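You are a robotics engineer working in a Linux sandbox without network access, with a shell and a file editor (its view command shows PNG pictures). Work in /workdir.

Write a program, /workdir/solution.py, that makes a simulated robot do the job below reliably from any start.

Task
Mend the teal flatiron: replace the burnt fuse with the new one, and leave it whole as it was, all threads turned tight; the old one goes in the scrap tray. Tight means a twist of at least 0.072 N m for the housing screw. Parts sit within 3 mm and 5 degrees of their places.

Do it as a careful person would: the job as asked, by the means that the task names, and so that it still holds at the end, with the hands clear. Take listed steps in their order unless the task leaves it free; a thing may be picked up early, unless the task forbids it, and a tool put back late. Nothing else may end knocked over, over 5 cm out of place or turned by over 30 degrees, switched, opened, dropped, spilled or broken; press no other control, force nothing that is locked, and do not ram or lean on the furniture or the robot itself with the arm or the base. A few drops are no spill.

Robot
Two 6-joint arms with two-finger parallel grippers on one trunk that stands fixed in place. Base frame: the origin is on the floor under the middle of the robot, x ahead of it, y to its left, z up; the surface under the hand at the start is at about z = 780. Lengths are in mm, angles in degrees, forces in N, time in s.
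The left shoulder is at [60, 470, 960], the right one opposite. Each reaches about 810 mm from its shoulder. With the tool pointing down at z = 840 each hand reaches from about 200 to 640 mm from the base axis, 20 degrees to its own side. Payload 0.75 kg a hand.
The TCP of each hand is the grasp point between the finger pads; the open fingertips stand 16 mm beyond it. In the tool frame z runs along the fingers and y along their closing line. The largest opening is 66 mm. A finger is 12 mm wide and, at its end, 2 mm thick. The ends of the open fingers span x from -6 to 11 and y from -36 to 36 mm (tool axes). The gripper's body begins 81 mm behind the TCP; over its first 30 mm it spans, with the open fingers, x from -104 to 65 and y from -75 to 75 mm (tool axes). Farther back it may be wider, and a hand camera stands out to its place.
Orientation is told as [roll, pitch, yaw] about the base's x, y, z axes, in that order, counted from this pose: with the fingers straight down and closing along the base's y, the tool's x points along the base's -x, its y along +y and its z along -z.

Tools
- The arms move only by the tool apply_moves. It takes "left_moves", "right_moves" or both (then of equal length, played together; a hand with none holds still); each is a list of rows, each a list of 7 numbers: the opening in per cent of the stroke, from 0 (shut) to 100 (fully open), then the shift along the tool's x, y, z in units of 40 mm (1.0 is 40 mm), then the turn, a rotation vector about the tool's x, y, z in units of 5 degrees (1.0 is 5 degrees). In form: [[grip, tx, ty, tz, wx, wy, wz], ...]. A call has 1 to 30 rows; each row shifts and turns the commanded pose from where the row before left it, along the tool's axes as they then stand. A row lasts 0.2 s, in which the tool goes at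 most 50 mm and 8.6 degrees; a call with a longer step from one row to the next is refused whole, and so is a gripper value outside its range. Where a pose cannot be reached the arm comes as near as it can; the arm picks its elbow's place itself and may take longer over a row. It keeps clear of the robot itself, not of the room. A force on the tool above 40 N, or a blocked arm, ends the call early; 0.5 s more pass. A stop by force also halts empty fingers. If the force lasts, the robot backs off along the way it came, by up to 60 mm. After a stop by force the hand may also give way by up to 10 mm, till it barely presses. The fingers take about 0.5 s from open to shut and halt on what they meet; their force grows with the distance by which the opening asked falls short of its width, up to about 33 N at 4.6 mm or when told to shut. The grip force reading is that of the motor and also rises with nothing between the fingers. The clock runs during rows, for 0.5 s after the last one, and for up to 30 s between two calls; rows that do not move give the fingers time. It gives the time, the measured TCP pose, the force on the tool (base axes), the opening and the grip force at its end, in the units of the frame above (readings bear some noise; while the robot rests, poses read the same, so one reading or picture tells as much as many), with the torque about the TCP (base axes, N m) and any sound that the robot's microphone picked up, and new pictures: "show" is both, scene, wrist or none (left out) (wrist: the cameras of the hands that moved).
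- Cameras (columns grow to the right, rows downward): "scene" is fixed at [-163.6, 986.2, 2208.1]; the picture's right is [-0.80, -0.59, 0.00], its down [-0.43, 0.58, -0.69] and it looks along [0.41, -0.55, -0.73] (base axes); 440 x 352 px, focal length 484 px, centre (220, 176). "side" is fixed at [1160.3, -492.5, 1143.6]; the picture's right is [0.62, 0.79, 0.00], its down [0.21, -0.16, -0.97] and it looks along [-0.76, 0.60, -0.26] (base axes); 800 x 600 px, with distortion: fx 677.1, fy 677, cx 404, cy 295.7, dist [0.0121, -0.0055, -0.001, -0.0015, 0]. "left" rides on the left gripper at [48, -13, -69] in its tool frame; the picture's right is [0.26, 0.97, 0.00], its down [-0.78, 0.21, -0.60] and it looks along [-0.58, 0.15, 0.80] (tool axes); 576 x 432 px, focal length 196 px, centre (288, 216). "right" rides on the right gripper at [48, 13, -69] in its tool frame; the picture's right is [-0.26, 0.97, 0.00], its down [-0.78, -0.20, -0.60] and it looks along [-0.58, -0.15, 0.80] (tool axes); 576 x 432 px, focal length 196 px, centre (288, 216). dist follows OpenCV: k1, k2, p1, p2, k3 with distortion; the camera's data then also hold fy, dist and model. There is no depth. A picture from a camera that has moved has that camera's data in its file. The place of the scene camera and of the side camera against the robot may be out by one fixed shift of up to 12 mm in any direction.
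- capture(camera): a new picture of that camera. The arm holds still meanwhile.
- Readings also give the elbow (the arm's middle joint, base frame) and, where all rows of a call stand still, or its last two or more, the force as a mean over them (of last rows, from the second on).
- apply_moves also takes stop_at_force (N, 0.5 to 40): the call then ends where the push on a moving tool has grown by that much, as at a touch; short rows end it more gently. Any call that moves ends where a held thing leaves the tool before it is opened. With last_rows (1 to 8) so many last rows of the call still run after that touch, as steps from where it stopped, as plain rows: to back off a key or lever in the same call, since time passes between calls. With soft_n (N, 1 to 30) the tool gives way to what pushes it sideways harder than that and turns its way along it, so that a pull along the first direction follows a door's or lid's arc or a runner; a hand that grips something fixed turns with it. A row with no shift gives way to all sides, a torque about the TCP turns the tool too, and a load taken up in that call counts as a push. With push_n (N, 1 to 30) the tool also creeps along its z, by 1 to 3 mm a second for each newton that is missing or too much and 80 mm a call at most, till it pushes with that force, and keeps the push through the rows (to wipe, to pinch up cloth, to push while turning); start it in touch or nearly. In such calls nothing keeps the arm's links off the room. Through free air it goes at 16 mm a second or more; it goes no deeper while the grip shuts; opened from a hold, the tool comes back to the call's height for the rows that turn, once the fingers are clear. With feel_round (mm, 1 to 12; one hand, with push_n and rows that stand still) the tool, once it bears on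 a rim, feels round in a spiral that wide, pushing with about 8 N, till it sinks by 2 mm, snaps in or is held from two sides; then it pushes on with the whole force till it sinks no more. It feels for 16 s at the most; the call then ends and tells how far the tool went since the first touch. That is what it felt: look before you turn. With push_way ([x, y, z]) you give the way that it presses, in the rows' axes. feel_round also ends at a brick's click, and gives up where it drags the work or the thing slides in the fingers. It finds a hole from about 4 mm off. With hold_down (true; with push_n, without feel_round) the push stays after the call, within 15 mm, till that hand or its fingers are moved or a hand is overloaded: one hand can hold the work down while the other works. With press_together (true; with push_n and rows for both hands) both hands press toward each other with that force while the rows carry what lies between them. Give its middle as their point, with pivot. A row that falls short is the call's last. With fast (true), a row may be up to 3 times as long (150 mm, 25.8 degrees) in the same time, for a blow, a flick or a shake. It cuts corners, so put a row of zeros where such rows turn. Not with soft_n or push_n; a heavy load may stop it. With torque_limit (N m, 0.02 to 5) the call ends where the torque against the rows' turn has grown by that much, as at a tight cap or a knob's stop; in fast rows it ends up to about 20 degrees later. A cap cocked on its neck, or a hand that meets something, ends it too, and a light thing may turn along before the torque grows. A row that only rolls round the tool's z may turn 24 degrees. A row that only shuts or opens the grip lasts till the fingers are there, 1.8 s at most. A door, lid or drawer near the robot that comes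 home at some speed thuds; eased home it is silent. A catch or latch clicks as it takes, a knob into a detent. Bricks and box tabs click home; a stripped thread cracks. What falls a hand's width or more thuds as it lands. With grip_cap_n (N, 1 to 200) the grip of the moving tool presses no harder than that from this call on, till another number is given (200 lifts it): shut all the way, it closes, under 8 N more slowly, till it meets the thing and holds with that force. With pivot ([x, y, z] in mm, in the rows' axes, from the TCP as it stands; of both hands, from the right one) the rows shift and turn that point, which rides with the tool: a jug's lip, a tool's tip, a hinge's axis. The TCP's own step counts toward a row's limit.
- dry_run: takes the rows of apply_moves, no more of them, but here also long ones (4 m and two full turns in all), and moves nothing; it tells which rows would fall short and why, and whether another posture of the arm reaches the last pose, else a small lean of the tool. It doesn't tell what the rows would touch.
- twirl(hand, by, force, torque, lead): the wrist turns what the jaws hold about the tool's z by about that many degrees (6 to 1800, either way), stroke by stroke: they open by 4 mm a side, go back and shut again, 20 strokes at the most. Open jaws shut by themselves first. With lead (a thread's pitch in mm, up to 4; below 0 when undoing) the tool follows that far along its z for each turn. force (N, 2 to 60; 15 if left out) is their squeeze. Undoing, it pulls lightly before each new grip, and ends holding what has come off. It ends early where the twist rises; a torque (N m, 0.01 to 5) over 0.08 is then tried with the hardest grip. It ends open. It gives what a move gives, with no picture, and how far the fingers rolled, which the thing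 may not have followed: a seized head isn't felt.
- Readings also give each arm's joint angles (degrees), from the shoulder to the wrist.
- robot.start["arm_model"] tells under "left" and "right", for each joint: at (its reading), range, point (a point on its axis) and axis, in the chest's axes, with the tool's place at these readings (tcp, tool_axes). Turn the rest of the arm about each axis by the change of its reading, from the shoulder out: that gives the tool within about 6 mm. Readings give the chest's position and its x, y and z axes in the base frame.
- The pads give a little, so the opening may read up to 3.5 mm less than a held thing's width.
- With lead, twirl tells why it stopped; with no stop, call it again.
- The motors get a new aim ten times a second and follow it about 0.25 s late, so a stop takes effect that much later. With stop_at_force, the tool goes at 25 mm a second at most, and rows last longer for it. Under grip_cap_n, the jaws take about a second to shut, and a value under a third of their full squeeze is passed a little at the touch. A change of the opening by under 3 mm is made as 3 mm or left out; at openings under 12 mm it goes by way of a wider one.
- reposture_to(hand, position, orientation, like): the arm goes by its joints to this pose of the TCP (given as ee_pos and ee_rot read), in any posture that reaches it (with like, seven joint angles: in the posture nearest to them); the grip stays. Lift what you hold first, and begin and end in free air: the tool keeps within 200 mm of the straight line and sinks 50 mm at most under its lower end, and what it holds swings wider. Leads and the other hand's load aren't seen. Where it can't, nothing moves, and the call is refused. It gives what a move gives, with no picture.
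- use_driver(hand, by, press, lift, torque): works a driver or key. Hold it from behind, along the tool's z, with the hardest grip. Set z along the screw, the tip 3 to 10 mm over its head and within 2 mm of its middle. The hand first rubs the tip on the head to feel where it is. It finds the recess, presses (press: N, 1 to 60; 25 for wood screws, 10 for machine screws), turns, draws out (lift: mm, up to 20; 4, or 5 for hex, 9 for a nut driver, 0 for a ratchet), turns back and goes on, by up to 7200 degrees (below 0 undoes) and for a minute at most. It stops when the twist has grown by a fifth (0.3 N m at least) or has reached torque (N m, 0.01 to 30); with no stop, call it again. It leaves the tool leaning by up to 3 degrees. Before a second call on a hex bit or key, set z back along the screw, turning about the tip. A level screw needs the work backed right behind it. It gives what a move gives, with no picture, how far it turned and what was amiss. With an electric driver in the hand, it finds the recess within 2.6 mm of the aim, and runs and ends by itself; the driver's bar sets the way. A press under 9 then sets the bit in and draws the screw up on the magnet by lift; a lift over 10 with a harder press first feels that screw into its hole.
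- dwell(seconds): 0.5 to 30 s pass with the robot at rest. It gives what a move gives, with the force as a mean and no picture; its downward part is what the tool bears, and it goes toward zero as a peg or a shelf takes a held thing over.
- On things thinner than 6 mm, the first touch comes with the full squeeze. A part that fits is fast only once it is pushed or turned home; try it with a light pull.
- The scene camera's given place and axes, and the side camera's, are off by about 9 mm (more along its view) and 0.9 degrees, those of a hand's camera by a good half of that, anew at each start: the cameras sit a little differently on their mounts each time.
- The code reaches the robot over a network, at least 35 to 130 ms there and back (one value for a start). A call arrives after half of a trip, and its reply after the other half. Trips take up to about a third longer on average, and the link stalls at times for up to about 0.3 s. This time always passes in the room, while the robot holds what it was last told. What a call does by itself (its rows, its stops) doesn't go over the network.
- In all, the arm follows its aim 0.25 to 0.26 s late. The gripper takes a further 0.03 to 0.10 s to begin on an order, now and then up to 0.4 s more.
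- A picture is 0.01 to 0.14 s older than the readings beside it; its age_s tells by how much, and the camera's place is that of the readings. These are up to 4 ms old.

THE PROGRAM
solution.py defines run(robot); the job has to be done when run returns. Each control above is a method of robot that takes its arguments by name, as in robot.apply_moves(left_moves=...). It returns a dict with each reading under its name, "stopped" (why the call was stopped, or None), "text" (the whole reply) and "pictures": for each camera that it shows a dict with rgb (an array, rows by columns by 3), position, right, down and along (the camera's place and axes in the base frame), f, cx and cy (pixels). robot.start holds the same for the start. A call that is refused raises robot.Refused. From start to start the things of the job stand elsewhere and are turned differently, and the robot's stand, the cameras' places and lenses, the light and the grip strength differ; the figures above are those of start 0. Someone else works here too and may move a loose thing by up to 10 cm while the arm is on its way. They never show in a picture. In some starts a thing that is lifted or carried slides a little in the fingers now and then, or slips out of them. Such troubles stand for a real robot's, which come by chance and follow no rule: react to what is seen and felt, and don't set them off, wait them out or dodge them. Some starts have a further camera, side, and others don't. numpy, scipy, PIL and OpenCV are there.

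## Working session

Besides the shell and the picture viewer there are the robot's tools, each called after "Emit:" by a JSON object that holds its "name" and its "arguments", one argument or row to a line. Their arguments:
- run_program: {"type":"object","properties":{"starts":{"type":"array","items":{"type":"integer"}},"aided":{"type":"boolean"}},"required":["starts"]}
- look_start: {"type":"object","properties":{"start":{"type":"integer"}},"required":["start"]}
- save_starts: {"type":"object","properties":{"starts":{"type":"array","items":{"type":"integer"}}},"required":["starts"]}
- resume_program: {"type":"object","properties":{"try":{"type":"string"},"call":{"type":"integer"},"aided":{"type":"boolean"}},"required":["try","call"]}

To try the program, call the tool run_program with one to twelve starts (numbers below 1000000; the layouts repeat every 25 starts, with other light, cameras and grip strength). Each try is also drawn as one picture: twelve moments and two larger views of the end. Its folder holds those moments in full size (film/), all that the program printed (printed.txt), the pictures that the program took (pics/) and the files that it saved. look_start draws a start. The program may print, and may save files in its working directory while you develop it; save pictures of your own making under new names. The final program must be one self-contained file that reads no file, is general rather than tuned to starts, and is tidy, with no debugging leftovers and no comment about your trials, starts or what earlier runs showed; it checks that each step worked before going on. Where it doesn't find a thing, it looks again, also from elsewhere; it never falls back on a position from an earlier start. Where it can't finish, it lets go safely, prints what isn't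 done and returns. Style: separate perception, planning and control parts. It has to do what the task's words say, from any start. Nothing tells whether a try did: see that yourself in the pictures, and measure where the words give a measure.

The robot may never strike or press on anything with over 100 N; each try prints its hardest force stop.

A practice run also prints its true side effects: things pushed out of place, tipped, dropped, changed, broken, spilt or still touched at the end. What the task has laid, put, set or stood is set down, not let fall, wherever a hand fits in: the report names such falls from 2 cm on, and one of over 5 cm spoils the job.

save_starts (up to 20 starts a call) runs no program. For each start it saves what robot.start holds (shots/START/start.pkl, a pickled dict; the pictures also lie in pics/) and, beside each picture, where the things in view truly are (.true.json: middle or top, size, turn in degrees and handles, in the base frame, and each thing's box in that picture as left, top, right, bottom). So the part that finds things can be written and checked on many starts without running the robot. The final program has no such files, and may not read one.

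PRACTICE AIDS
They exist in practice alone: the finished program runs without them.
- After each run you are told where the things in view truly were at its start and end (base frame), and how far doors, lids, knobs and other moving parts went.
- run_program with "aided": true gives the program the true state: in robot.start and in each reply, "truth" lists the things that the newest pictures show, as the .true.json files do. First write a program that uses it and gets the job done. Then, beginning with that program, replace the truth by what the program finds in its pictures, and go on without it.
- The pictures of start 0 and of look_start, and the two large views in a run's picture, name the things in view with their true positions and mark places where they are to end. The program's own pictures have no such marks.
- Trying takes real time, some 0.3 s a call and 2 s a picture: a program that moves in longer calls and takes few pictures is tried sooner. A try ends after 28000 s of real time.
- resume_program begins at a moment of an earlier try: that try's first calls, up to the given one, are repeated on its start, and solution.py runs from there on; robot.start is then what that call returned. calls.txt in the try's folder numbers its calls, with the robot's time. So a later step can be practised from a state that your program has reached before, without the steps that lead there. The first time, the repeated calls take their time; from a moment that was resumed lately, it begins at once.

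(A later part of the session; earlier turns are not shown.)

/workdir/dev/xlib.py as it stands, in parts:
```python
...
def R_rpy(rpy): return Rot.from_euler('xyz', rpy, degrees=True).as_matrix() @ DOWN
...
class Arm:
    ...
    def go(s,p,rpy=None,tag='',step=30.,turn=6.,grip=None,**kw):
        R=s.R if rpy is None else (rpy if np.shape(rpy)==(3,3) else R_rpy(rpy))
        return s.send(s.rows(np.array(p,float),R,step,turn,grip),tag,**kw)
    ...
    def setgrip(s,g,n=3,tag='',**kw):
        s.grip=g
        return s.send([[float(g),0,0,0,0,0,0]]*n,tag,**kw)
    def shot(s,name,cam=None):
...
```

```bash
cd /workdir; cat > dev/kin.py <<'EOF'
import numpy as np
from scipy.spatial.transform import Rotation as Rot
IDX=[0,1,3,4,5,6]
class Kin:
    def __init__(s,m,chest=(0,0,960)):
        s.at=np.array(m['at'])[IDX]; s.pt=np.array(m['point'])[IDX]+chest; s.ax=np.array(m['axis'])[IDX]
        s.ax/=np.linalg.norm(s.ax,axis=1)[:,None]
        s.p=np.array(m['tcp'])+chest; R=np.array(m['tool_axes']).T
        u,_,v=np.linalg.svd(R); s.R=u@v
    def fk(s,q):
        R=np.eye(3);t=np.zeros(3);ax=[];pt=[]
        for i in range(6):
            ax.append(R@s.ax[i]);pt.append(R@s.pt[i]+t)
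            Ri=Rot.from_rotvec(s.ax[i]*np.radians(q[i]-s.at[i])).as_matrix()
            t=t+R@(s.pt[i]-Ri@s.pt[i]);R=R@Ri
        p=R@s.p+t
        J=np.array([np.r_[np.cross(a,p-o),a] for a,o in zip(ax,pt)]).T
        return p,R@s.R,J
    def ik(s,p,R,q):
        q=np.array(q,float)
        for _ in range(30):
            pp,RR,J=s.fk(q)
            e=np.r_[p-pp,Rot.from_matrix(R@RR.T).as_rotvec()]
            d=np.degrees(np.linalg.solve(J,e)); q+=d*min(1,15/max(1e-9,abs(d).max()))
            if abs(d).max()<1e-4:break
        return q
EOF
cat > dev/an2.py <<'EOF'
import sys,pickle; sys.path.insert(0,'dev')
from xlib import *; from kin import *
import matplotlib
EOF
python3 -c "import matplotlib" ; python3 -c "import numba"; python3 -c "import torch"; which gcc g++ cc
cat > dev/an2.py <<'EOF'
import sys,pickle; sys.path.insert(0,'dev')
from xlib import *; from kin import *
np.set_printoptions(precision=2)
m,log=pickle.load(open(sys.argv[1]+'/log.pkl','rb'))
prev={}
for side,tag,p,R,L in log:
    if side!=sys.argv[2]: continue
    K=Kin(m[side]); q=np.array(L[side+'_joint angles'])[IDX]
    pm=np.array(L[side+'_ee_pos']);Rm=R_rpy(L[side+'_ee_rot'])
    qm=K.ik(pm,Rm,q); qc=K.ik(p,R,q)
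    if tag in sys.argv[3].split(','):
        print(tag,np.round(p),'fkerr %.1f'%np.linalg.norm(K.fk(q)[0]-pm),'dq',qm-prev.get(side,qm),'c-m',qc-qm,'F',np.array(L[side+'_force']))
    prev[side]=qm
EOF
python3 dev/an2.py runs/004_start22 right stair2,rnd,zero
```

```text
zero [ 347.  -69. 1006.] fkerr 0.4 dq [0. 0. 0. 0. 0. 0.] c-m [ 0.01  0.04 -0.06 -0.14  0.05 -0.  ] F [0.3 1.2 1.3]
stair2 [ 400. -100. 1003.] fkerr 0.5 dq [-0.01 -0.02  0.05 -0.16 -0.45 -0.02] c-m [ 0.19  0.59 -0.6  -0.05  0.65  0.19] F [0.4 0.2 0.2]
stair2 [ 400. -100. 1006.] fkerr 0.3 dq [-0.01  0.01 -0.25  0.02  0.66 -0.  ] c-m [ 0.2   0.62 -0.99 -0.06  0.59  0.19] F [-3.3 -3.2 -2.5]
stair2 [ 400. -100. 1009.] fkerr 0.5 dq [ 0.02  0.07 -0.72  0.01  0.8   0.02] c-m [ 0.18  0.6  -0.93 -0.07  0.4   0.18] F [-4.9 -3.7 -2.6]
stair2 [ 400. -100. 1012.] fkerr 0.5 dq [-0.03  0.06 -0.99 -0.01  0.78 -0.03] c-m [ 0.21  0.59 -0.61 -0.06  0.23  0.21] F [-4.6 -4.6 -3.3]
stair2 [ 400. -100. 1015.] fkerr 0.6 dq [ 0.02  0.07 -0.84 -0.01  0.63  0.02] c-m [ 0.19  0.59 -0.46 -0.06  0.22  0.19] F [-4.2 -5.  -2.6]
stair2 [ 400. -100. 1018.] fkerr 0.5 dq [ 0.03  0.02 -0.68 -0.    0.66  0.03] c-m [ 0.16  0.65 -0.49 -0.06  0.19  0.16] F [-3.9 -4.2 -2.7]
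stair2 [ 400. -100. 1021.] fkerr 0.5 dq [-0.03 -0.03 -0.72  0.06  0.53 -0.03] c-m [ 0.2   0.77 -0.49 -0.12  0.29  0.18] F [-4.7 -5.9 -2.8]
stair2 [ 400. -100. 1024.] fkerr 0.6 dq [ 0.03  0.23 -0.98 -0.    0.75  0.03] c-m [ 0.16  0.64 -0.25 -0.12  0.18  0.15] F [-4.4 -5.9 -3.5]
stair2 [ 400. -100. 1021.] fkerr 0.4 dq [ 0.02 -0.02  0.03 -0.01 -0.15  0.01] c-m [ 0.15  0.56  0.46 -0.11 -0.31  0.14] F [0.9 0.4 2.3]
stair2 [ 400. -100. 1018.] fkerr 0.5 dq [-0.    0.04  0.56 -0.   -0.61 -0.  ] c-m [ 0.15  0.43  0.62 -0.11 -0.34  0.14] F [1.1 1.  3.1]
stair2 [ 400. -100. 1015.] fkerr 0.2 dq [ 0.02 -0.04  0.46 -0.   -0.41  0.02] c-m [ 0.13  0.39  0.87 -0.11 -0.55  0.12] F [0.2 1.1 2.1]
stair2 [ 400. -100. 1012.] fkerr 0.3 dq [ 0.01 -0.    1.18 -0.06 -0.96  0.  ] c-m [ 0.12  0.33  0.39 -0.05 -0.22  0.11] F [1.2 1.8 1.7]
stair2 [ 400. -100. 1009.] fkerr 0.4 dq [-0.02 -0.08  1.17  0.01 -0.81 -0.02] c-m [ 0.13  0.35 -0.11 -0.06 -0.03  0.13] F [1.9 1.  2.5]
stair2 [ 400. -100. 1006.] fkerr 0.5 dq [-0.01 -0.05  0.27  0.07 -0.3  -0.01] c-m [ 0.15  0.35  0.27 -0.13 -0.34  0.14] F [1.9 2.1 2.5]
stair2 [ 400. -100. 1003.] fkerr 0.6 dq [ 0.03  0.14  0.39 -0.07 -0.46  0.03] c-m [ 0.11  0.17  0.53 -0.06 -0.48  0.11] F [2.6 1.8 2.6]
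stair2 [ 400. -100. 1000.] fkerr 0.4 dq [-0.01 -0.14  0.97 -0.   -0.82 -0.01] c-m [ 0.12  0.28  0.19 -0.06 -0.25  0.12] F [2.1 1.1 1.5]
stair2 [ 400. -100.  997.] fkerr 0.3 dq [ 0.01  0.09  0.51  0.01 -0.46  0.01] c-m [ 0.11  0.16  0.29 -0.07 -0.37  0.1 ] F [1.7 1.3 2.2]
stair2 [ 400. -100.  994.] fkerr 0.4 dq [-0.02 -0.05  0.31 -0.01 -0.54 -0.02] c-m [ 0.12  0.19  0.58 -0.06 -0.41  0.12] F [1.7 2.3 1.3]
stair2 [ 400. -100.  991.] fkerr 0.3 dq [ 0.03 -0.02  0.72 -0.   -0.7   0.03] c-m [ 0.09  0.2   0.45 -0.06 -0.29  0.09] F [1.7 1.3 1.3]
stair2 [ 400. -100.  988.] fkerr 0.5 dq [-0.03  0.07  0.73  0.01 -0.67 -0.03] c-m [ 0.12  0.13  0.29 -0.06 -0.2   0.12] F [2.7 2.6 2.1]
stair2 [ 400. -100.  985.] fkerr 0.2 dq [ 0.01 -0.17  0.84 -0.01 -0.81  0.01] c-m [ 0.11  0.3   0.   -0.06  0.05  0.11] F [2.4 1.4 1.4]
stair2 [ 400. -100.  982.] fkerr 0.1 dq [ 0.01  0.06  0.23  0.   -0.29 -0.09] c-m [ 0.1   0.26  0.33 -0.06 -0.23  0.21] F [0.3 0.5 0.5]
stair2 [ 400. -100.  979.] fkerr 0.2 dq [-0.    0.02  0.68  0.   -0.69 -0.  ] c-m [ 0.1   0.26  0.19 -0.06 -0.1   0.21] F [2.1 0.7 1. ]
stair2 [ 400. -100.  976.] fkerr 0.2 dq [ 0.02 -0.04  0.25 -0.01 -0.34  0.02] c-m [ 0.09  0.34  0.47 -0.05 -0.31  0.19] F [2.  1.5 1.2]
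stair2 [ 400. -100.  979.] fkerr 0.2 dq [0.01 0.09 0.03 0.01 0.01 0.01] c-m [ 0.07  0.21 -0.09 -0.06  0.23  0.18] F [-0.7 -2.2  0. ]
stair2 [ 400. -100.  982.] fkerr 0.6 dq [ 0.01 -0.06  0.01 -0.05  0.55  0.02] c-m [ 0.06  0.26 -0.64 -0.01  0.24  0.16] F [-3.  -3.6 -1.6]
stair2 [ 400. -100.  985.] fkerr 0.6 dq [-0.01 -0.01 -0.57  0.07  0.51 -0.01] c-m [ 0.07  0.25 -0.62 -0.07  0.29  0.17] F [-1.8 -3.1 -1.2]
stair2 [ 400. -100.  988.] fkerr 0.4 dq [ 0.03  0.08 -1.1  -0.07  0.94  0.04] c-m [ 0.04  0.16 -0.08  0.   -0.08  0.14] F [-2.8 -3.1 -1.8]
stair2 [ 400. -100.  991.] fkerr 0.5 dq [-0.03  0.06 -0.44  0.07  0.45 -0.03] c-m [ 0.07  0.1  -0.21 -0.07  0.04  0.17] F [-2.7 -4.1 -1.9]
stair2 [ 400. -100.  994.] fkerr 0.5 dq [ 0.02  0.03 -0.72  0.    0.69  0.03] c-m [ 0.04  0.08 -0.08 -0.07 -0.07  0.14] F [-3.7 -4.1 -2.5]
stair2 [ 400. -100.  997.] fkerr 0.3 dq [ 0.02 -0.04 -0.35  0.01  0.53  0.12] c-m [ 0.03  0.14 -0.33 -0.08 -0.02  0.02] F [-2.5 -3.3 -1.7]
stair2 [ 400. -100. 1000.] fkerr 0.3 dq [-0.01 -0.01 -0.59 -0.01  0.46 -0.01] c-m [ 0.03  0.18 -0.36 -0.07  0.11  0.03] F [-2.6 -3.7 -1.1]
rnd [ 444. -338.  982.] fkerr 0.3 dq [-31.21 -23.03  40.29   7.6  -23.06 -24.7 ] c-m [-0.18 -1.37  0.39 -0.66 -0.35  0.05] F [4.4 1.  0.7]
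zero [ 444. -338.  982.] fkerr 0.4 dq [-0.14 -0.08  0.14  0.11 -0.09 -0.08] c-m [-0.04 -1.29  0.26 -0.77 -0.26  0.13] F [4.7 1.9 0.2]
rnd [ 545. -202. 1014.] fkerr 0.6 dq [ 13.52  45.6  -82.77 -12.29  49.69   2.28] c-m [ 1.75  0.47  0.61 -2.02  0.76 -1.14] F [-1.1 -1.1 -1. ]
rnd [ 386. -297.  994.] fkerr 0.2 dq [ -0.2  -56.25  95.     0.93 -52.09  19.36] c-m [ 1.84  3.48 -7.32 -2.33  5.76  0.19] F [3.  2.2 0.5]
rnd [ 345. -166. 1030.] fkerr 0.6 dq [ 19.67   7.66 -18.59  -0.14  13.03 -49.75] c-m [ 0.09  6.51 -9.66 -0.62  6.71 -2.81] F [-1.3 -3.3 -2.1]
rnd [ 588. -281. 1013.] fkerr 0.4 dq [-31.57  25.24 -33.36   6.62   2.21 -31.15] c-m [  2.26  10.62 -19.91  -2.47  11.59   0.3 ] F [-5.4 -1.8 -2.4]
rnd [ 445. -129. 1020.] fkerr 0.6 dq [20.9  -1.06 -0.98  3.34 12.6  27.53] c-m [  1.41   9.58 -16.59  -1.09  10.05   0.07] F [-5.3 -3.3 -2.1]
zero [ 445. -129. 1020.] fkerr 0.4 dq [ 0.15 -0.11  0.09  0.02 -0.1   0.24] c-m [  1.26   9.69 -16.68  -1.1   10.16  -0.17] F [-2.6 -2.1 -1.6]
rnd [ 293. -232. 1007.] fkerr 0.4 dq [ 12.53 -33.1   51.6  -13.85 -16.6   21.43] c-m [-0.27  3.3  -6.49 -0.75  5.41 -3.02] F [ 2.1  2.8 -0.1]
rnd [ 470. -165. 1037.] fkerr 0.4 dq [-15.42  29.86 -49.91   9.23  15.21  -5.35] c-m [  1.15   9.32 -15.61  -1.45   9.4   -0.75] F [-4.1 -3.1 -3. ]
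rnd [ 327. -305. 1025.] fkerr 0.4 dq [ -9.07 -41.31  58.72   7.33 -21.51 -17.55] c-m [ 1.14  4.85 -8.13 -2.21  5.16  0.16] F [2.4 2.3 0.5]
rnd [ 341. -120. 1038.] fkerr 0.5 dq [ 19.78  26.   -35.05   2.1   11.38  61.05] c-m [  0.42   7.37 -10.98  -0.67   7.56   0.03] F [-3.1 -3.1 -1.8]
rnd [ 368. -102. 1022.] fkerr 0.5 dq [ 0.09  5.95 -5.62 -2.27 -1.18 22.51] c-m [  0.68   7.21 -11.27  -1.1    7.3    0.33] F [-3.1 -3.  -1.7]
zero [ 368. -102. 1022.] fkerr 0.6 dq [ 0.06  0.04 -0.12 -0.12 -0.13  0.57] c-m [  0.62   7.17 -11.15  -0.98   7.43  -0.24] F [-2.8 -2.9  0. ]
rnd [ 349. -260. 1034.] fkerr 0.3 dq [-12.87 -27.99  35.14  -3.2  -14.91 -38.09] c-m [ 0.72  5.   -8.27 -1.94  5.7  -0.55] F [3.4 3.  1.3]
rnd [ 566. -206. 1017.] fkerr 0.8 dq [ -3.94  55.01 -79.65 -13.58  34.85 -55.8 ] c-m [  1.62  16.33 -29.95  -2.9   16.59  -4.22] F [-7.4 -3.7 -2.9]
rnd [ 545. -321. 1023.] fkerr 0.3 dq [-15.25 -10.69  22.62  11.78  -1.94  70.55] c-m [  2.43   8.92 -20.32  -2.61  12.02   1.1 ] F [7.5 2.8 2. ]
rnd [ 546. -116. 1036.] fkerr 0.6 dq [ 14.62  19.87 -39.25  -4.39  16.52   7.27] c-m [ 8.4   0.56 -0.12 -4.19  0.09  0.73] F [4.4 1.7 0.7]
rnd [ 501. -145. 1002.] fkerr 0.2 dq [  2.16 -23.53  48.85  -4.17 -26.28  -9.48] c-m [  9.01  30.65 -59.97  -6.52  30.46  -3.47] F [6.2 3.3 0.9]
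zero [ 501. -145. 1002.] fkerr 0.3 dq [ 0.02 -0.17  0.94 -0.04 -0.13 -0.05] c-m [  8.99  30.32 -59.9   -6.43  30.1   -3.3 ] F [-0.6 -0.2 -1.2]
rnd [ 314. -258. 1000.] fkerr 0.4 dq [ -5.36 -44.74  57.41  15.76 -17.84 -10.57] c-m [ 10.9   11.68 -15.86  -5.32   4.91   6.29] F [3.4 1.7 1.3]
rnd [ 558. -258. 1035.] fkerr 0.5 dq [-13.81  41.42 -59.17  -6.07  21.69  17.27] c-m [ 11.51  31.08 -60.05  -5.72  29.85   4.63] F [-5.  -0.8 -2.9]
rnd [ 599. -161.  991.] fkerr 0.2 dq [ 11.25  13.45 -15.83  -7.84  -6.1  -55.13] c-m [  9.45  16.3  -29.82  -5.1   14.92  -0.07] F [-6.5 -2.9 -1.9]
rnd [ 503. -132. 1000.] fkerr 0.2 dq [ 4.4  -7.56 13.3   9.06  3.72 39.63] c-m [  9.42  30.01 -59.92  -4.81  30.16   3.57] F [5.5 2.8 0.2]
rnd [ 468. -310. 1028.] fkerr 0.5 dq [-17.46 -25.2   33.56  -2.88 -10.11  -7.33] c-m [ 12.64  10.71 -20.61  -5.86   9.27   6.74] F [4.7 0.7 0.9]
zero [ 468. -310. 1028.] fkerr 0.5 dq [-0.19 -0.08  0.16 -0.03  0.06 -0.08] c-m [ 12.83  10.79 -20.77  -5.83   9.22   6.83] F [4.8 0.6 0.3]
rnd [ 315. -151.  993.] fkerr 0.3 dq [37.55 -8.88 12.92 -4.5  -8.86 13.89] c-m [  6.52  13.84 -18.48  -3.93   7.81   0.12] F [ 0.4 -0.5  0.4]
rnd [ 591. -294. 1033.] fkerr 0.5 dq [-42.37  36.96 -57.23  10.24  28.09 -82.76] c-m [ 12.15  15.02 -29.83  -5.53  14.58   5.43] F [-5.7  0.  -0.9]
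rnd [ 501. -225.  976.] fkerr 0.5 dq [ 15.71 -16.15  37.43  -8.63 -27.69 108.38] c-m [ 10.52  12.21 -24.81  -5.8   13.12   4.44] F [4.2 1.3 0. ]
rnd [ 442. -296.  994.] fkerr 0.4 dq [-10.26 -17.45  21.11   9.57  -5.62 -15.26] c-m [ 12.67   9.54 -18.64  -6.94   8.15   8.64] F [5.  1.7 0.6]Traceback (most recent call last):
  File "<string>", line 1, in <module>
    import matplotlib
ModuleNotFoundError: No module named 'matplotlib'
Traceback (most recent call last):
  File "<string>", line 1, in <module>
    import numba
ModuleNotFoundError: No module named 'numba'
Traceback (most recent call last):
  File "<string>", line 1, in <module>
    import torch
ModuleNotFoundError: No module named 'torch'
which: no gcc in (/usr/local/sbin:/usr/local/bin:/usr/sbin:/usr/bin:/sbin:/bin)
which: no g++ in (/usr/local/sbin:/usr/local/bin:/usr/sbin:/usr/bin:/sbin:/bin)
which: no cc in (/usr/local/sbin:/usr/local/bin:/usr/sbin:/usr/bin:/sbin:/bin)
```

```bash
cd /workdir; cat > dev/an3.py <<'EOF'
import sys,pickle; sys.path.insert(0,'dev')
from xlib import *; from kin import *
np.set_printoptions(precision=1)
m,log=pickle.load(open(sys.argv[1]+'/log.pkl','rb'))
pp=None;t=0
for side,tag,p,R,L in log:
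    if side!=sys.argv[2]: continue
    pm=np.array(L[side+'_ee_pos']);Rm=R_rpy(L[side+'_ee_rot'])
    if tag in sys.argv[3].split(',') and pp is not None:
        print(tag,'dt %.1f'%(L['time_s']-t),np.round(p),'move',np.round(p-pp),np.round(np.degrees(Rot.from_matrix(R@RR.T).as_rotvec())),'err',pm-p,np.degrees(Rot.from_matrix(Rm@R.T).as_rotvec()),L['stopped'],[k for k in L if not k.startswith(('left','right','chest')) and k not in('time_s','stopped')])
    pp=p;RR=R;t=L['time_s']
EOF
python3 dev/an3.py runs/004_start22 right rnd,zero | head -22;  python3 dev/an3.py runs/004_start17 right rnd,zero | head -12; python3 dev/an3.py runs/004_start17 left rnd,zero | head -12
```

```text
rnd dt 2.5 [ 444. -338.  982.] move [  44. -238.  -18.] [ 9. -4. -9.] err [ 0.1  3.6 -7.4] [0.3 1.4 0.1] None []
zero dt 1.0 [ 444. -338.  982.] move [0. 0. 0.] [0. 0. 0.] err [ 0.   2.9 -7.5] [0.4 1.4 0. ] None []
rnd dt 1.8 [ 545. -202. 1014.] move [101. 135.  32.] [-18.  10.  14.] err [-16.8 -20.   -5.9] [ 2.9 -0.6 -2.3] None []
rnd dt 2.2 [ 386. -297.  994.] move [-159.  -95.  -20.] [  8. -13. -16.] err [-13.4 -11.7 -16.4] [ 3.  -0.4 -1.8] None []
rnd dt 3.0 [ 345. -166. 1030.] move [-40. 132.  36.] [-6.  5. 69.] err [-15.6 -15.3  -4.9] [ 3.3 -1.9 -2.5] None []
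rnd dt 2.4 [ 588. -281. 1013.] move [ 243. -116.  -17.] [ 5. -4. -1.] err [-20.  -20.4  -6. ] [ 3.  -1.4 -2. ] None []
rnd dt 2.0 [ 445. -129. 1020.] move [-143.  152.    7.] [-1. 13. -6.] err [-10.8 -19.1  -0.6] [ 2.8 -1.6 -2.2] None []
zero dt 1.0 [ 445. -129. 1020.] move [0. 0. 0.] [0. 0. 0.] err [-11.7 -18.1  -0.1] [ 2.9 -1.6 -2.3] None []
rnd dt 2.0 [ 293. -232. 1007.] move [-152. -103.  -13.] [-10. -10.  -7.] err [-11.9  -7.4 -14.6] [ 2.5 -1.1 -2.1] None []
rnd dt 2.1 [ 470. -165. 1037.] move [177.  67.  30.] [  9.   3. -12.] err [-14.5 -16.7   0.4] [ 3.  -1.7 -1.8] None []
rnd dt 2.1 [ 327. -305. 1025.] move [-142. -140.  -13.] [ 8. -2.  6.] err [-19.4  -9.2 -16.5] [ 2.7 -0.7 -2.1] None []
rnd dt 2.0 [ 341. -120. 1038.] move [ 14. 185.  14.] [ -3.  14. -39.] err [-14.1 -16.6  -1.5] [ 3.2 -2.2 -1.8] None []
rnd dt 1.4 [ 368. -102. 1022.] move [ 26.  19. -17.] [ -3.  -0. -22.] err [-13.4 -17.2  -0.5] [ 3.1 -1.4 -1.4] None []
zero dt 1.0 [ 368. -102. 1022.] move [0. 0. 0.] [0. 0. 0.] err [-12.8 -16.5  -0.2] [ 3.1 -1.6 -1.9] None []
rnd dt 1.8 [ 349. -260. 1034.] move [ -19. -158.   13.] [  1. -15.  24.] err [-17.9 -10.3 -14. ] [ 3.  -0.9 -2. ] None []
rnd dt 2.6 [ 566. -206. 1017.] move [217.  54. -17.] [-22.   2.  51.] err [-15.5 -18.5   1.3] [ 3.7 -1.8 -2.3] None []
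rnd dt 3.6 [ 545. -321. 1023.] move [ -22. -116.    6.] [  5.   3. -85.] err [-16.9 -16.9 -23.6] [ 2.9  0.1 -1.4] None []
rnd dt 2.0 [ 546. -116. 1036.] move [  1. 206.  13.] [-5. -6. 13.] err [-14.4 -97.  -24. ] [ 4.5  2.3 -7. ] None []
rnd dt 1.2 [ 501. -145. 1002.] move [-45. -29. -34.] [-4. -1. 12.] err [-17.4 -90.4 -21.5] [ 5.1  2.  -7.1] None []
zero dt 1.0 [ 501. -145. 1002.] move [0. 0. 0.] [0. 0. 0.] err [-20.1 -92.  -24.8] [ 4.7  2.5 -7. ] None []
rnd dt 2.2 [ 314. -258. 1000.] move [-187. -114.   -1.] [15.  5.  1.] err [-30.  -64.4 -18.2] [ 4.9  1.2 -6.7] None []
rnd dt 2.4 [ 558. -258. 1035.] move [244.   0.  34.] [ -8.   1. -28.] err [-39.  -98.7 -20.7] [ 5.9  0.8 -6.4] None []
rnd dt 2.3 [ 444. -338.  982.] move [  44. -238.  -18.] [ 9. -4. -9.] err [ 0.4  1.9 -8.4] [0.6 1.4 0.2] None []
zero dt 1.0 [ 444. -338.  982.] move [0. 0. 0.] [0. 0. 0.] err [ 0.   1.1 -8.6] [0.7 1.4 0.1] None []
rnd dt 2.1 [ 545. -202. 1014.] move [101. 135.  32.] [-18.  10.  14.] err [-15.9 -21.3  -5.7] [ 3.1 -0.7 -2.5] None []
rnd dt 2.1 [ 386. -297.  994.] move [-159.  -95.  -20.] [  8. -13. -16.] err [-16.5 -13.5 -16.4] [ 3.1 -0.2 -2.2] None []
rnd dt 3.0 [ 345. -166. 1030.] move [-40. 132.  36.] [-6.  5. 69.] err [-15.6 -17.3  -5. ] [ 3.4 -1.7 -2.8] None []
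rnd dt 2.4 [ 588. -281. 1013.] move [ 243. -116.  -17.] [ 5. -4. -1.] err [-21.1 -21.5  -6.4] [ 3.3 -1.  -2.2] None []
rnd dt 1.9 [ 445. -129. 1020.] move [-143.  152.    7.] [-1. 13. -6.] err [-12.3 -19.9  -3.6] [ 3.  -1.3 -2.4] None []
zero dt 1.0 [ 445. -129. 1020.] move [0. 0. 0.] [0. 0. 0.] err [-12.4 -19.6  -3.1] [ 3.  -1.3 -2.4] None []
rnd dt 2.0 [ 293. -232. 1007.] move [-152. -103.  -13.] [-10. -10.  -7.] err [-14.2 -11.2 -15.1] [ 2.8 -0.9 -2.5] None []
rnd dt 2.0 [ 470. -165. 1037.] move [177.  67.  30.] [  9.   3. -12.] err [-18.4 -20.9  -2.2] [ 3.3 -1.7 -1.9] None []
rnd dt 1.9 [ 327. -305. 1025.] move [-142. -140.  -13.] [ 8. -2.  6.] err [-19.6 -11.9 -16.7] [ 2.9 -0.9 -2. ] None []
rnd dt 2.1 [ 341. -120. 1038.] move [ 14. 185.  14.] [ -3.  14. -39.] err [-13.6 -17.8  -3.4] [ 3.2 -2.  -1.9] None []
rnd dt 2.0 [444. 283. 999.] move [ 44. 183.  -1.] [ 9. -4. -9.] err [  0.2  -3.9 -10. ] [0.  1.3 0.1] None []
zero dt 1.0 [444. 283. 999.] move [0. 0. 0.] [0. 0. 0.] err [  0.   -2.5 -10.1] [0.  1.3 0.1] None []
rnd dt 1.8 [ 545.   93. 1023.] move [ 101. -189.   24.] [-18.  10.  14.] err [-30.8  62.1  -5.5] [ 5.5 -3.3 -4.3] None []
rnd dt 2.2 [ 386.  226. 1008.] move [-159.  133.  -15.] [  8. -13. -16.] err [-19.1  71.6  -7.6] [ 5.9 -2.  -3.8] None []
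rnd dt 2.9 [ 345.   42. 1035.] move [ -40. -184.   27.] [-6.  5. 69.] err [-35.8  79.  -21.9] [ 5.7 -3.4 -4.6] None []
rnd dt 2.6 [ 588.  204. 1022.] move [243. 162. -13.] [ 5. -4. -1.] err [-27.9  56.3   7.9] [ 5.  -2.9 -4.2] None []
rnd dt 2.4 [ 445.   -9. 1027.] move [-143. -213.    5.] [-1. 13. -6.] err [-23.2  89.3 -16.2] [ 5.3 -5.  -3.6] None []
zero dt 0.9 [ 445.   -9. 1027.] move [0. 0. 0.] [0. 0. 0.] err [-23.7  89.3 -17.8] [ 5.5 -4.8 -3.7] None []
rnd dt 2.4 [ 293.  135. 1018.] move [-152.  144.  -10.] [-10. -10.  -7.] err [-12.4  98.9 -21. ] [ 6.3 -4.  -3.5] None []
rnd dt 2.0 [ 470.   41. 1040.] move [177. -94.  23.] [  9.   3. -12.] err [-27.3  86.  -13.7] [ 5.3 -4.3 -3.7] None []
rnd dt 2.3 [ 327.  237. 1031.] move [-142.  196.   -9.] [ 8. -2.  6.] err [-8.8 93.4 -8.1] [ 5.6 -3.8 -4.1] None []
rnd dt 2.4 [ 341.  -21. 1041.] move [  14. -258.   10.] [ -3.  14. -39.] err [-26.5  99.5 -28.6] [ 5.4 -5.1 -3.4] None []
```

```bash
cd /workdir; cat > dev/e3.py <<'EOF'
def run(robot):
    log=[]
    A=Arm(robot,'left'); B=Arm(robot,'right')
    K=Kin(robot.start['arm_model']['left'])
    B.go([250,-400,1050],[0,0,0],'park')
    A.go([400,200,950+60],[0,0,0],'a')
    for D in (590,596,600,602,603,604,605,606,610):
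        p0,R0=A.p.copy(),A.R.copy()
        h=np.sqrt(D*D-100*100); tgt=np.array([60+h*.7071,470-h*.7071,860])
        rows=A.rows(tgt,R_rpy([0,0,0])); A.p,A.R=p0,R0
        o=robot.dry_run(left_moves=rows); print(D,o['text'])
    print(o)
    A.report=lambda tag='',A=A: log.append((A.side,tag,A.p.copy(),A.R.copy(),{k:v for k,v in A.last.items() if k not in('pictures','truth','text')}))
    A.go([500,180,920],[0,0,0],'a')
    q0=K.ik(A.p,A.R,np.array(A.last['left_joint angles'])[IDX])
    q=q0.copy()
    for s in (1,-1,1):
        for k in range(24):
            q=q+s*np.array([.05,.12,.12,.1,.1,.1])
            p,R,_=K.fk(q); A.go(p,R,'ramp')
    pickle.dump((robot.start['arm_model'],log),open('log.pkl','wb'))
EOF
cat > dev/e4.py <<'EOF'
def reach_ok(side,p,R):
    w=p-R[:,2]*200; sh=np.array([60,470 if side=='left' else -470,960.])
    return np.linalg.norm(w-sh)<598
def run(robot):
    A=Arm(robot,'left'); B=Arm(robot,'right')
    pickle.dump(robot.start,open('start.pkl','wb'))
    B.go([200,-400,1050],[0,0,0],'park')
    rng=np.random.default_rng(0)
    c=np.array([355,133,850.])
    n=0
    def tour(A,N,yaws,cs):
        nonlocal n
        for k in range(N):
            for _ in range(2000):
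                yaw=yaws[0]+(yaws[1]-yaws[0])*(k+rng.uniform())/N
                R=R_rpy([rng.uniform(-15,15),rng.uniform(-25,25),0]); R=Rot.from_euler('z',yaw,degrees=True).as_matrix()@R
                look=c+np.array([rng.uniform(-40,40),rng.uniform(*cs),0])
                d=R@np.array([-.45,0,.89])
                cam=look-d*rng.uniform(150,260)
                p=cam-R@np.array([48,-13,-69])
                near=abs(p[0]-c[0])<110 and -150<p[1]-c[1]<140
                if p[2]>(965 if near else 890) and reach_ok(A.side,p,R) and p[0]>200: break
            else: continue
            if min(p[2],A.p[2])<965:
                for q in (A.p.copy(),p.copy()):
                    q[2]=max(q[2],975); RR=A.R if q[0]==A.p[0] else R
                    while not reach_ok(A.side,q,RR): q[:2]+=(np.array([60,470 if A.side=='left' else -470])-q[:2])*.01
                    A.go(q,RR,'via')
            A.go(p,R,'v%d'%n); A.setgrip(100,1,'z'); A.shot('v%02d'%n); n+=1
        q=A.p.copy(); q[2]=max(q[2],975)
        while not reach_ok(A.side,q,A.R): q[:2]+=(np.array([60,470 if A.side=='left' else -470])-q[:2])*.01
        A.go(q)
    A.go([330,200,1030],[0,0,-100])
    tour(A,36,(-170,110),(-110,110))
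    A.go([330,200,1030],[0,0,0])
    A.go([200,400,1050],[0,0,0],'park')
    B.go([280,-100,1030],[0,0,-20])
    tour(B,10,(-20,160),(-140,-60))
    B.go([280,-100,1030],[0,0,60])
EOF
cat dev/xlib.py dev/kin.py dev/e3.py > solution.py
```

```text
(no output)
```

Emit:
{"name": "run_program", "arguments": {
  "starts": [5]
}}

```text
start 5: the program ran to its end; ended at 64 s after 84 calls; force stops 0; side effects: none; picture: runs/005_start5/film.png
truly, at the start (base frame, mm): black skirt middle [355.0, 133.0, 818.0], turned 90.0 degrees; teal housing middle [354.0, 132.0, 874.0], turned 90.0 degrees; new fuse middle [461.0, -13.0, 800.0], turned -53.0 degrees; housing screw middle [355.0, 214.0, 850.0], turned 90.0 degrees; red steam needle middle [355.0, 187.0, 841.0], turned 90.0 degrees; white heel rest middle [355.0, 16.0, 856.0], turned 90.0 degrees; scrap top [415.0, -190.0, 797.0], turned -90.0 degrees; cross screwdriver middle [300.0, -150.0, 808.0], turned -90.0 degrees; scrap tray middle [415.0, -190.0, 804.0], turned -90.0 degrees; grey soleplate middle [355.0, 118.0, 822.0], turned 90.0 degrees; iron job board middle [415.0, 120.0, 791.0], turned -90.0 degrees
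truly, at the end (base frame, mm): black skirt middle [355.0, 133.0, 818.0], turned 90.0 degrees; teal housing middle [354.0, 132.0, 874.0], turned 90.0 degrees; new fuse middle [461.0, -13.0, 800.0], turned -53.0 degrees; housing screw middle [355.0, 214.0, 850.0], turned 90.0 degrees; red steam needle middle [355.0, 187.0, 841.0], turned 90.0 degrees; white heel rest middle [355.0, 16.0, 856.0], turned 90.0 degrees; scrap top [415.0, -190.0, 797.0], turned -90.0 degrees; iron job board middle [415.0, 120.0, 791.0], turned -90.0 degrees; grey soleplate middle [355.0, 118.0, 822.0], turned 90.0 degrees; iron leaflet middle [695.0, 400.0, 913.0], turned -90.0 degrees; cross screwdriver middle [300.0, -150.0, 808.0], turned -90.0 degrees; scrap tray middle [415.0, -190.0, 804.0], turned -90.0 degrees; red steam seal middle [783.0, -38.0, 809.0], turned -90.0 degrees; size three star driver bit middle [821.0, 29.0, 813.0], turned -63.0 degrees; size three cross driver bit middle [833.0, 30.0, 813.0], turned -63.0 degrees; bit case lid middle [829.0, 0.0, 819.0], turned to -0.0 degrees (shut 0.0, open 165.0)
truly, parts that move: large fibre router front antenna turns from 4 (shut) to 95 (open) degrees: 4.4 at the start, 4.4 to 4.4 on the way, 4.4 at the end; bit case lid turns from 0 (shut) to 165 (open) degrees: -0 at the start, -0 to -0 on the way, -0 at the end
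park right t 2.8 pos [ 252.4 -397.1 1050. ] err [2.4 2.9 0. ] rerr [ 0.5 -0.1 -0.1] F [2.5, 1.1, 1.3] T [0.03, -0.11, -0.04] gap 66.1 0.1 stop None 
a left t 4.4 pos [ 396.8  199.2 1012.2] err [-3.2 -0.8  2.2] rerr [0.2 0.3 0.2] F [-2.8, 2.8, -2.0] T [0.05, 0.14, 0.0] gap 66.1 0.1 stop None 
590 every row is in reach
596 every row is in reach
600 every row is in reach
602 every row is in reach
603 every row is in reach
604 every row is in reach
605 every row is in reach
606 every row is in reach
610 left hand would fall short: row 8 (row 8: joint 2 at its end (1 is at the shoulder); short by 8.0 mm and 0.0 degrees; no clear posture reaches the last pose from here; it does with the tool turned by [-11.0, -11.0, 0.0] degrees about the base axes)
{'stopped': None, 'text': 'left hand would fall short: row 8 (row 8: joint 2 at its end (1 is at the shoulder); short by 8.0 mm and 0.0 degrees; no clear posture reaches the last pose from here; it does with the tool turned by [-11.0, -11.0, 0.0] degrees about the base axes)', 'left hand would fall short': 'row 8 (row 8: joint 2 at its end (1 is at the shoulder); short by 8.0 mm and 0.0 degrees; no clear posture reaches the last pose from here; it does with the tool turned by [-11.0, -11.0, 0.0] degrees about the base axes)', 'pictures': {}}
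```

```bash
cd /workdir; cat dev/xlib.py dev/kin.py dev/e4.py > solution.py; r=$(ls -d runs/* | tail -1); echo $r; cut -c1-420 $r/printed.txt; python3 dev/an2.py $r left ramp | cut -d' ' -f2- | sed 's/.*dq/dq/'
```

```text
runs/005_start5
park right t 2.8 pos [ 252.4 -397.1 1050. ] err [2.4 2.9 0. ] rerr [ 0.5 -0.1 -0.1] F [2.5, 1.1, 1.3] T [0.03, -0.11, -0.04] gap 66.1 0.1 stop None 
a left t 4.4 pos [ 396.8  199.2 1012.2] err [-3.2 -0.8  2.2] rerr [0.2 0.3 0.2] F [-2.8, 2.8, -2.0] T [0.05, 0.14, 0.0] gap 66.1 0.1 stop None 
590 every row is in reach
596 every row is in reach
600 every row is in reach
602 every row is in reach
603 every row is in reach
604 every row is in reach
605 every row is in reach
606 every row is in reach
610 left hand would fall short: row 8 (row 8: joint 2 at its end (1 is at the shoulder); short by 8.0 mm and 0.0 degrees; no clear posture reaches the last pose from here; it does with the tool turned by [-11.0, -11.0, 0.0] degrees about the base axes)
{'stopped': None, 'text': 'left hand would fall short: row 8 (row 8: joint 2 at its end (1 is at the shoulder); short by 8.0 mm and 0.0 degrees; no clear posture reaches the last pose from here; it does with the tool turned by [-11.0, -11.0, 0.0] degrees about the base axes)', 'left hand would fall short': 'row 8 (row 8: joint 2 at its end (1 is at the shoulder); short by 8.0 mm and 0.0 degrees; no clear posture reac
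dq [-0.07  0.14 -0.23  0.31  0.01 -0.11] c-m [-0.13  0.37 -0.05 -0.21 -0.25 -0.24] F [-3.3  1.4  0.5]
dq [-0.02  0.32 -0.01  0.08 -0.01 -0.03] c-m [-0.06  0.17  0.08 -0.19 -0.15 -0.11] F [-4.2  2.2 -1.2]
dq [-0.    0.    0.01  0.   -0.02 -0.  ] c-m [-0.01  0.28  0.18 -0.09 -0.03 -0.01] F [-1.7  0.5  0.8]
dq [ 0.01  0.05  0.18  0.17  0.02 -0.01] c-m [ 0.03  0.35  0.12 -0.16  0.05  0.1 ] F [-1.3  0.6  1.2]
dq [-0.01  0.3  -0.07  0.14  0.52 -0.03] c-m [ 0.08  0.17  0.31 -0.2  -0.37  0.23] F [-3.   1.6 -0.6]
dq [-0.    0.01  0.04  0.   -0.05 -0.  ] c-m [ 0.13  0.28  0.4  -0.1  -0.22  0.33] F [ 1.1 -0.3  1.2]
dq [ 0.08  0.03  0.06  0.06 -0.01  0.07] c-m [ 0.11  0.37  0.46 -0.06 -0.11  0.37] F [0.1 0.8 1.4]
dq [ 0.07  0.27  0.07 -0.01  0.15  0.56] c-m [ 0.09  0.22  0.51  0.05 -0.16 -0.09] F [0.3 1.4 0.4]
dq [0.04 0.09 0.23 0.35 0.18 0.09] c-m [ 0.09  0.25  0.39 -0.2  -0.24 -0.08] F [-2.   1.7  0.7]
dq [-0.    0.08  0.2   0.    0.08 -0.01] c-m [ 0.15  0.29  0.32 -0.11 -0.22  0.03] F [ 1.5 -1.1  1.2]
dq [ 0.05 -0.03  0.11  0.   -0.08  0.05] c-m [ 0.15  0.44  0.33 -0.01 -0.04  0.08] F [ 0.2 -0.8  1.3]
dq [0.04 0.07 0.16 0.38 0.12 0.08] c-m [ 0.16  0.49  0.29 -0.28 -0.06  0.1 ] F [ 1.3 -0.8  2.2]
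dq [ 0.05  0.29  0.16 -0.02  0.05  0.04] c-m [ 0.16  0.32  0.25 -0.17 -0.01  0.16] F [-0.3  0.2  0.6]
dq [0.06 0.19 0.02 0.05 0.37 0.14] c-m [ 0.15  0.25  0.34 -0.12 -0.27  0.13] F [-3.6  2.3  0.3]
dq [ 0.05 -0.01  0.06  0.   -0.05  0.04] c-m [ 0.15  0.38  0.41 -0.02 -0.12  0.18] F [ 1.4 -1.2  1.4]
dq [-0.01  0.36 -0.13  0.34  0.26 -0.07] c-m [ 0.22  0.14  0.65 -0.26 -0.28  0.35] F [-1.7  0.   0.2]
dq [ 0.06  0.06  0.13 -0.04  0.08  0.15] c-m [ 0.21  0.2   0.64 -0.13 -0.26  0.3 ] F [-1.5  1.6  0.3]
dq [0.07 0.11 0.46 0.05 0.01 0.03] c-m [ 0.19  0.21  0.3  -0.08 -0.17  0.37] F [ 1.2 -0.9  1.2]
dq [ 0.06 -0.04  0.44 -0.03 -0.13  0.14] c-m [ 0.18  0.37 -0.02  0.06  0.06  0.33] F [ 1.3 -0.9  1.4]
dq [0.   0.02 0.08 0.36 0.02 0.15] c-m [ 0.22  0.47  0.02 -0.2   0.14  0.28] F [-0.2  1.1  0.4]
dq [ 0.07  0.12  0.15 -0.01  0.22  0.05] c-m [ 0.2   0.46 -0.01 -0.1   0.01  0.33] F [-3.1  2.8  0.8]
dq [ 0.06  0.12 -0.17 -0.02  0.18  0.06] c-m [ 0.19  0.46  0.28  0.02 -0.07  0.37] F [ 1.1 -0.7  2.1]
dq [0.1  0.2  0.08 0.02 0.08 0.08] c-m [ 0.14  0.39  0.31  0.09 -0.05  0.39] F [0.7 0.5 0.3]
dq [0.03 0.15 0.21 0.41 0.11 0.34] c-m [ 0.16  0.35  0.23 -0.21 -0.06  0.15] F [-2.1  1.2  0.6]
dq [ 0.02  0.08 -0.12 -0.02  0.17  0.02] c-m [ 0.09  0.15  0.22 -0.29 -0.33  0.03] F [-1.   1.   0.4]
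dq [-0.01 -0.03 -0.07  0.02 -0.04  0.  ] c-m [ 0.04  0.06  0.18 -0.41 -0.4  -0.07] F [-5.1  3.3 -1.1]
dq [ 0.    0.01 -0.08 -0.04 -0.15  0.02] c-m [-0.01 -0.07  0.14 -0.48 -0.35 -0.19] F [-0.4 -0.1  0.9]
dq [-0.01  0.02  0.03 -0.4  -0.03 -0.27] c-m [-0.04 -0.21 -0.01 -0.17 -0.42 -0.02] F [-2.   2.2 -0.4]
dq [-0.01  0.02 -0.09 -0.01 -0.29  0.01] c-m [-0.08 -0.35 -0.04 -0.26 -0.23 -0.13] F [ 1.4 -0.3 -0.2]
dq [-0.07 -0.02 -0.11  0.   -0.   -0.16] c-m [-0.06 -0.45 -0.05 -0.37 -0.33 -0.07] F [-1.1  0.  -0.7]
dq [-0.17 -0.06  0.06  0.   -0.13 -0.17] c-m [ 0.06 -0.51 -0.23 -0.47 -0.3  -0.  ] F [-2.6  0.8 -1.2]
dq [-0.02  0.09 -0.27 -0.4  -0.03  0.04] c-m [ 0.03 -0.72 -0.08 -0.17 -0.36 -0.15] F [ 0.5 -0.8  0.6]
dq [-0.02 -0.08  0.11  0.01 -0.17 -0.11] c-m [-0.   -0.76 -0.32 -0.28 -0.29 -0.13] F [-0.6  1.4 -0.9]
dq [-0.01  0.04 -0.6  -0.01  0.06 -0.17] c-m [-0.04 -0.92  0.16 -0.37 -0.46 -0.06] F [-1.7  0.7 -1.7]
dq [-0.05 -0.04 -0.22  0.01 -0.01 -0.33] c-m [-0.05 -1.    0.26 -0.49 -0.55  0.17] F [-2.1  1.9 -1.2]
dq [-0.04 -0.02 -0.06 -0.4  -0.13  0.02] c-m [-0.06 -1.1   0.2  -0.19 -0.52  0.05] F [ 0.2 -0.3 -0.4]
dq [-0.02 -0.   -0.04  0.02 -0.09 -0.02] c-m [-0.09 -1.22  0.13 -0.31 -0.52 -0.03] F [-1.8  0.8 -1.8]
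dq [-0.12 -0.05 -0.09  0.01 -0.35 -0.1 ] c-m [-0.02 -1.29  0.1  -0.42 -0.27 -0.02] F [ 2.3 -0.8 -0.5]
dq [-0.06 -0.01 -0.24 -0.04  0.04 -0.04] c-m [-0.01 -1.4   0.22 -0.49 -0.41 -0.08] F [-1.7  1.9 -1.2]
dq [-0.02  0.04 -0.07 -0.31 -0.24  0.03] c-m [-0.04 -1.55  0.17 -0.28 -0.27 -0.21] F [ 3.8 -3.7  0.1]
dq [-0.05  0.01 -0.06 -0.04  0.06 -0.55] c-m [-0.04 -1.69  0.11 -0.33 -0.42  0.23] F [ 2.7 -2.5 -0.8]
dq [-0.08 -0.11 -0.38  0.01 -0.01 -0.16] c-m [-0.01 -1.7   0.37 -0.45 -0.51  0.29] F [-1.3  0.6 -1.8]
dq [-0.09  0.02 -0.1  -0.2  -0.03 -0.06] c-m [ 0.03 -1.84  0.35 -0.34 -0.58  0.26] F [ 4.5 -2.  -1.1]
dq [-0.01 -0.1   0.13 -0.12 -0.56 -0.08] c-m [-0.01 -1.86  0.1  -0.33 -0.12  0.24] F [ 4.8 -4.2 -0.1]
dq [-0.05 -0.05  0.03 -0.06 -0.06 -0.04] c-m [-0.   -1.93 -0.05 -0.37 -0.16  0.18] F [ 1.  -0.2 -2.7]
dq [-0.07  0.02 -0.33  0.02  0.17 -0.07] c-m [ 0.02 -2.07  0.15 -0.49 -0.43  0.15] F [ 0.7 -0.7 -1.1]
dq [-0.04 -0.09 -0.1  -0.4  -0.03 -0.08] c-m [ 0.01 -2.1   0.13 -0.19 -0.5   0.13] F [ 0.8  0.3 -1.4]
dq [ 0.02 -0.31 -0.17  0.06 -0.52  0.03] c-m [-0.06 -1.91  0.19 -0.36 -0.08  0.  ] F [ 5.1 -3.6 -0.9]
dq [ 0.02 -0.04 -0.03 -0.06 -0.02  0.03] c-m [-0.03 -1.75  0.34 -0.2   0.04  0.08] F [ 1.9 -1.2 -0.5]
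dq [-0.05 -0.03  0.07  0.08  0.26 -0.06] c-m [ 0.07 -1.61  0.38 -0.18 -0.12  0.24] F [ 1.2 -1.2 -1.2]
dq [ 0.01 -0.01  0.    0.    0.01  0.01] c-m [ 0.1  -1.48  0.5  -0.08 -0.03  0.33] F [ 2.8 -1.3 -0.5]
dq [ 0.08 -0.05  0.67  0.06 -0.17  0.16] c-m [ 0.08 -1.31 -0.04 -0.04  0.24  0.27] F [ 3.4 -2.8 -0.7]
dq [ 0.   -0.02 -0.03  0.26  0.24  0.16] c-m [ 0.12 -1.16  0.11 -0.2   0.1   0.2 ] F [ 0.8 -0.9 -0.6]
dq [ 0.02 -0.01  0.04 -0.    0.34 -0.09] c-m [ 0.16 -1.03  0.19 -0.1  -0.14  0.39] F [-0.9  1.6 -1.6]
dq [ 0.05 -0.01  0.01  0.   -0.01  0.05] c-m [ 0.15 -0.9   0.29 -0.   -0.04  0.44] F [ 2.7 -1.9  0.8]
dq [ 0.04  0.08 -0.    0.36  0.05  0.39] c-m [ 0.16 -0.86  0.42 -0.26  0.01  0.15] F [ 2.4 -1.2  0.9]
dq [ 0.07 -0.06  0.09  0.01  0.33  0.06] c-m [ 0.14 -0.68  0.45 -0.17 -0.22  0.19] F [-0.4  0.5  0.5]
dq [0.02 0.14 0.14 0.   0.08 0.01] c-m [ 0.17 -0.7   0.43 -0.07 -0.21  0.28] F [ 2.3 -1.5  0.8]
dq [ 0.06 -0.09  0.24  0.04  0.07  0.15] c-m [ 0.16 -0.48  0.31 -0.02 -0.18  0.23] F [-0.3  0.9  0.5]
dq [ 0.05  0.05 -0.01  0.34  0.09  0.01] c-m [ 0.16 -0.42  0.44 -0.26 -0.17  0.32] F [ 0.9 -2.   0.8]
dq [-0.05 -0.03  0.58  0.06 -0.11 -0.08] c-m [ 0.25 -0.27 -0.02 -0.21  0.04  0.5 ] F [ 3.4 -2.2  1.3]
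dq [ 0.08  0.02  0.02 -0.07  0.01  0.19] c-m [ 0.22 -0.17  0.07 -0.05  0.13  0.41] F [-0.5  0.1  0.3]
dq [ 0.07 -0.05  0.18  0.06  0.22  0.55] c-m [ 0.21  0.01  0.02 -0.    0.01 -0.03] F [-3.4  2.6 -1.1]
dq [ 0.06  0.08 -0.1   0.26  0.2   0.02] c-m [ 0.2   0.04  0.23 -0.16 -0.09  0.05] F [-2.3  1.8 -0.4]
dq [ 0.02 -0.02  0.04  0.06  0.06  0.01] c-m [ 0.23  0.18  0.32 -0.12 -0.05  0.14] F [ 1.4 -0.1  2.1]
dq [ 0.06 -0.05  0.28 -0.01 -0.09  0.15] c-m [ 0.22  0.35  0.16 -0.01  0.14  0.09] F [ 1.3 -0.1  0.5]
dq [ 0.06  0.24 -0.01  0.33  0.4  -0.  ] c-m [ 0.21  0.23  0.29 -0.24 -0.16  0.19] F [-3.2  2.7 -0.1]
dq [ 0.02  0.05 -0.07  0.06  0.1   0.01] c-m [ 0.24  0.3   0.48 -0.2  -0.16  0.28] F [-0.5  0.5  1.3]
dq [ 0.08  0.21  0.05 -0.06  0.15  0.06] c-m [ 0.21  0.2   0.55 -0.04 -0.2   0.32] F [-1.5  1.6 -0.2]
dq [ 0.11 -0.01  0.47  0.02 -0.11  0.08] c-m [0.15 0.33 0.2  0.04 0.   0.33] F [ 1.3 -0.6  0.9]
dq [ 0.   -0.01  0.25  0.35 -0.12  0.04] c-m [ 0.2   0.46  0.07 -0.22  0.22  0.39] F [0.  0.1 1. ]
dq [ 0.08  0.24 -0.12 -0.    0.37  0.06] c-m [ 0.16  0.34  0.3  -0.11 -0.05  0.43] F [-0.4  1.7  0.7]
```

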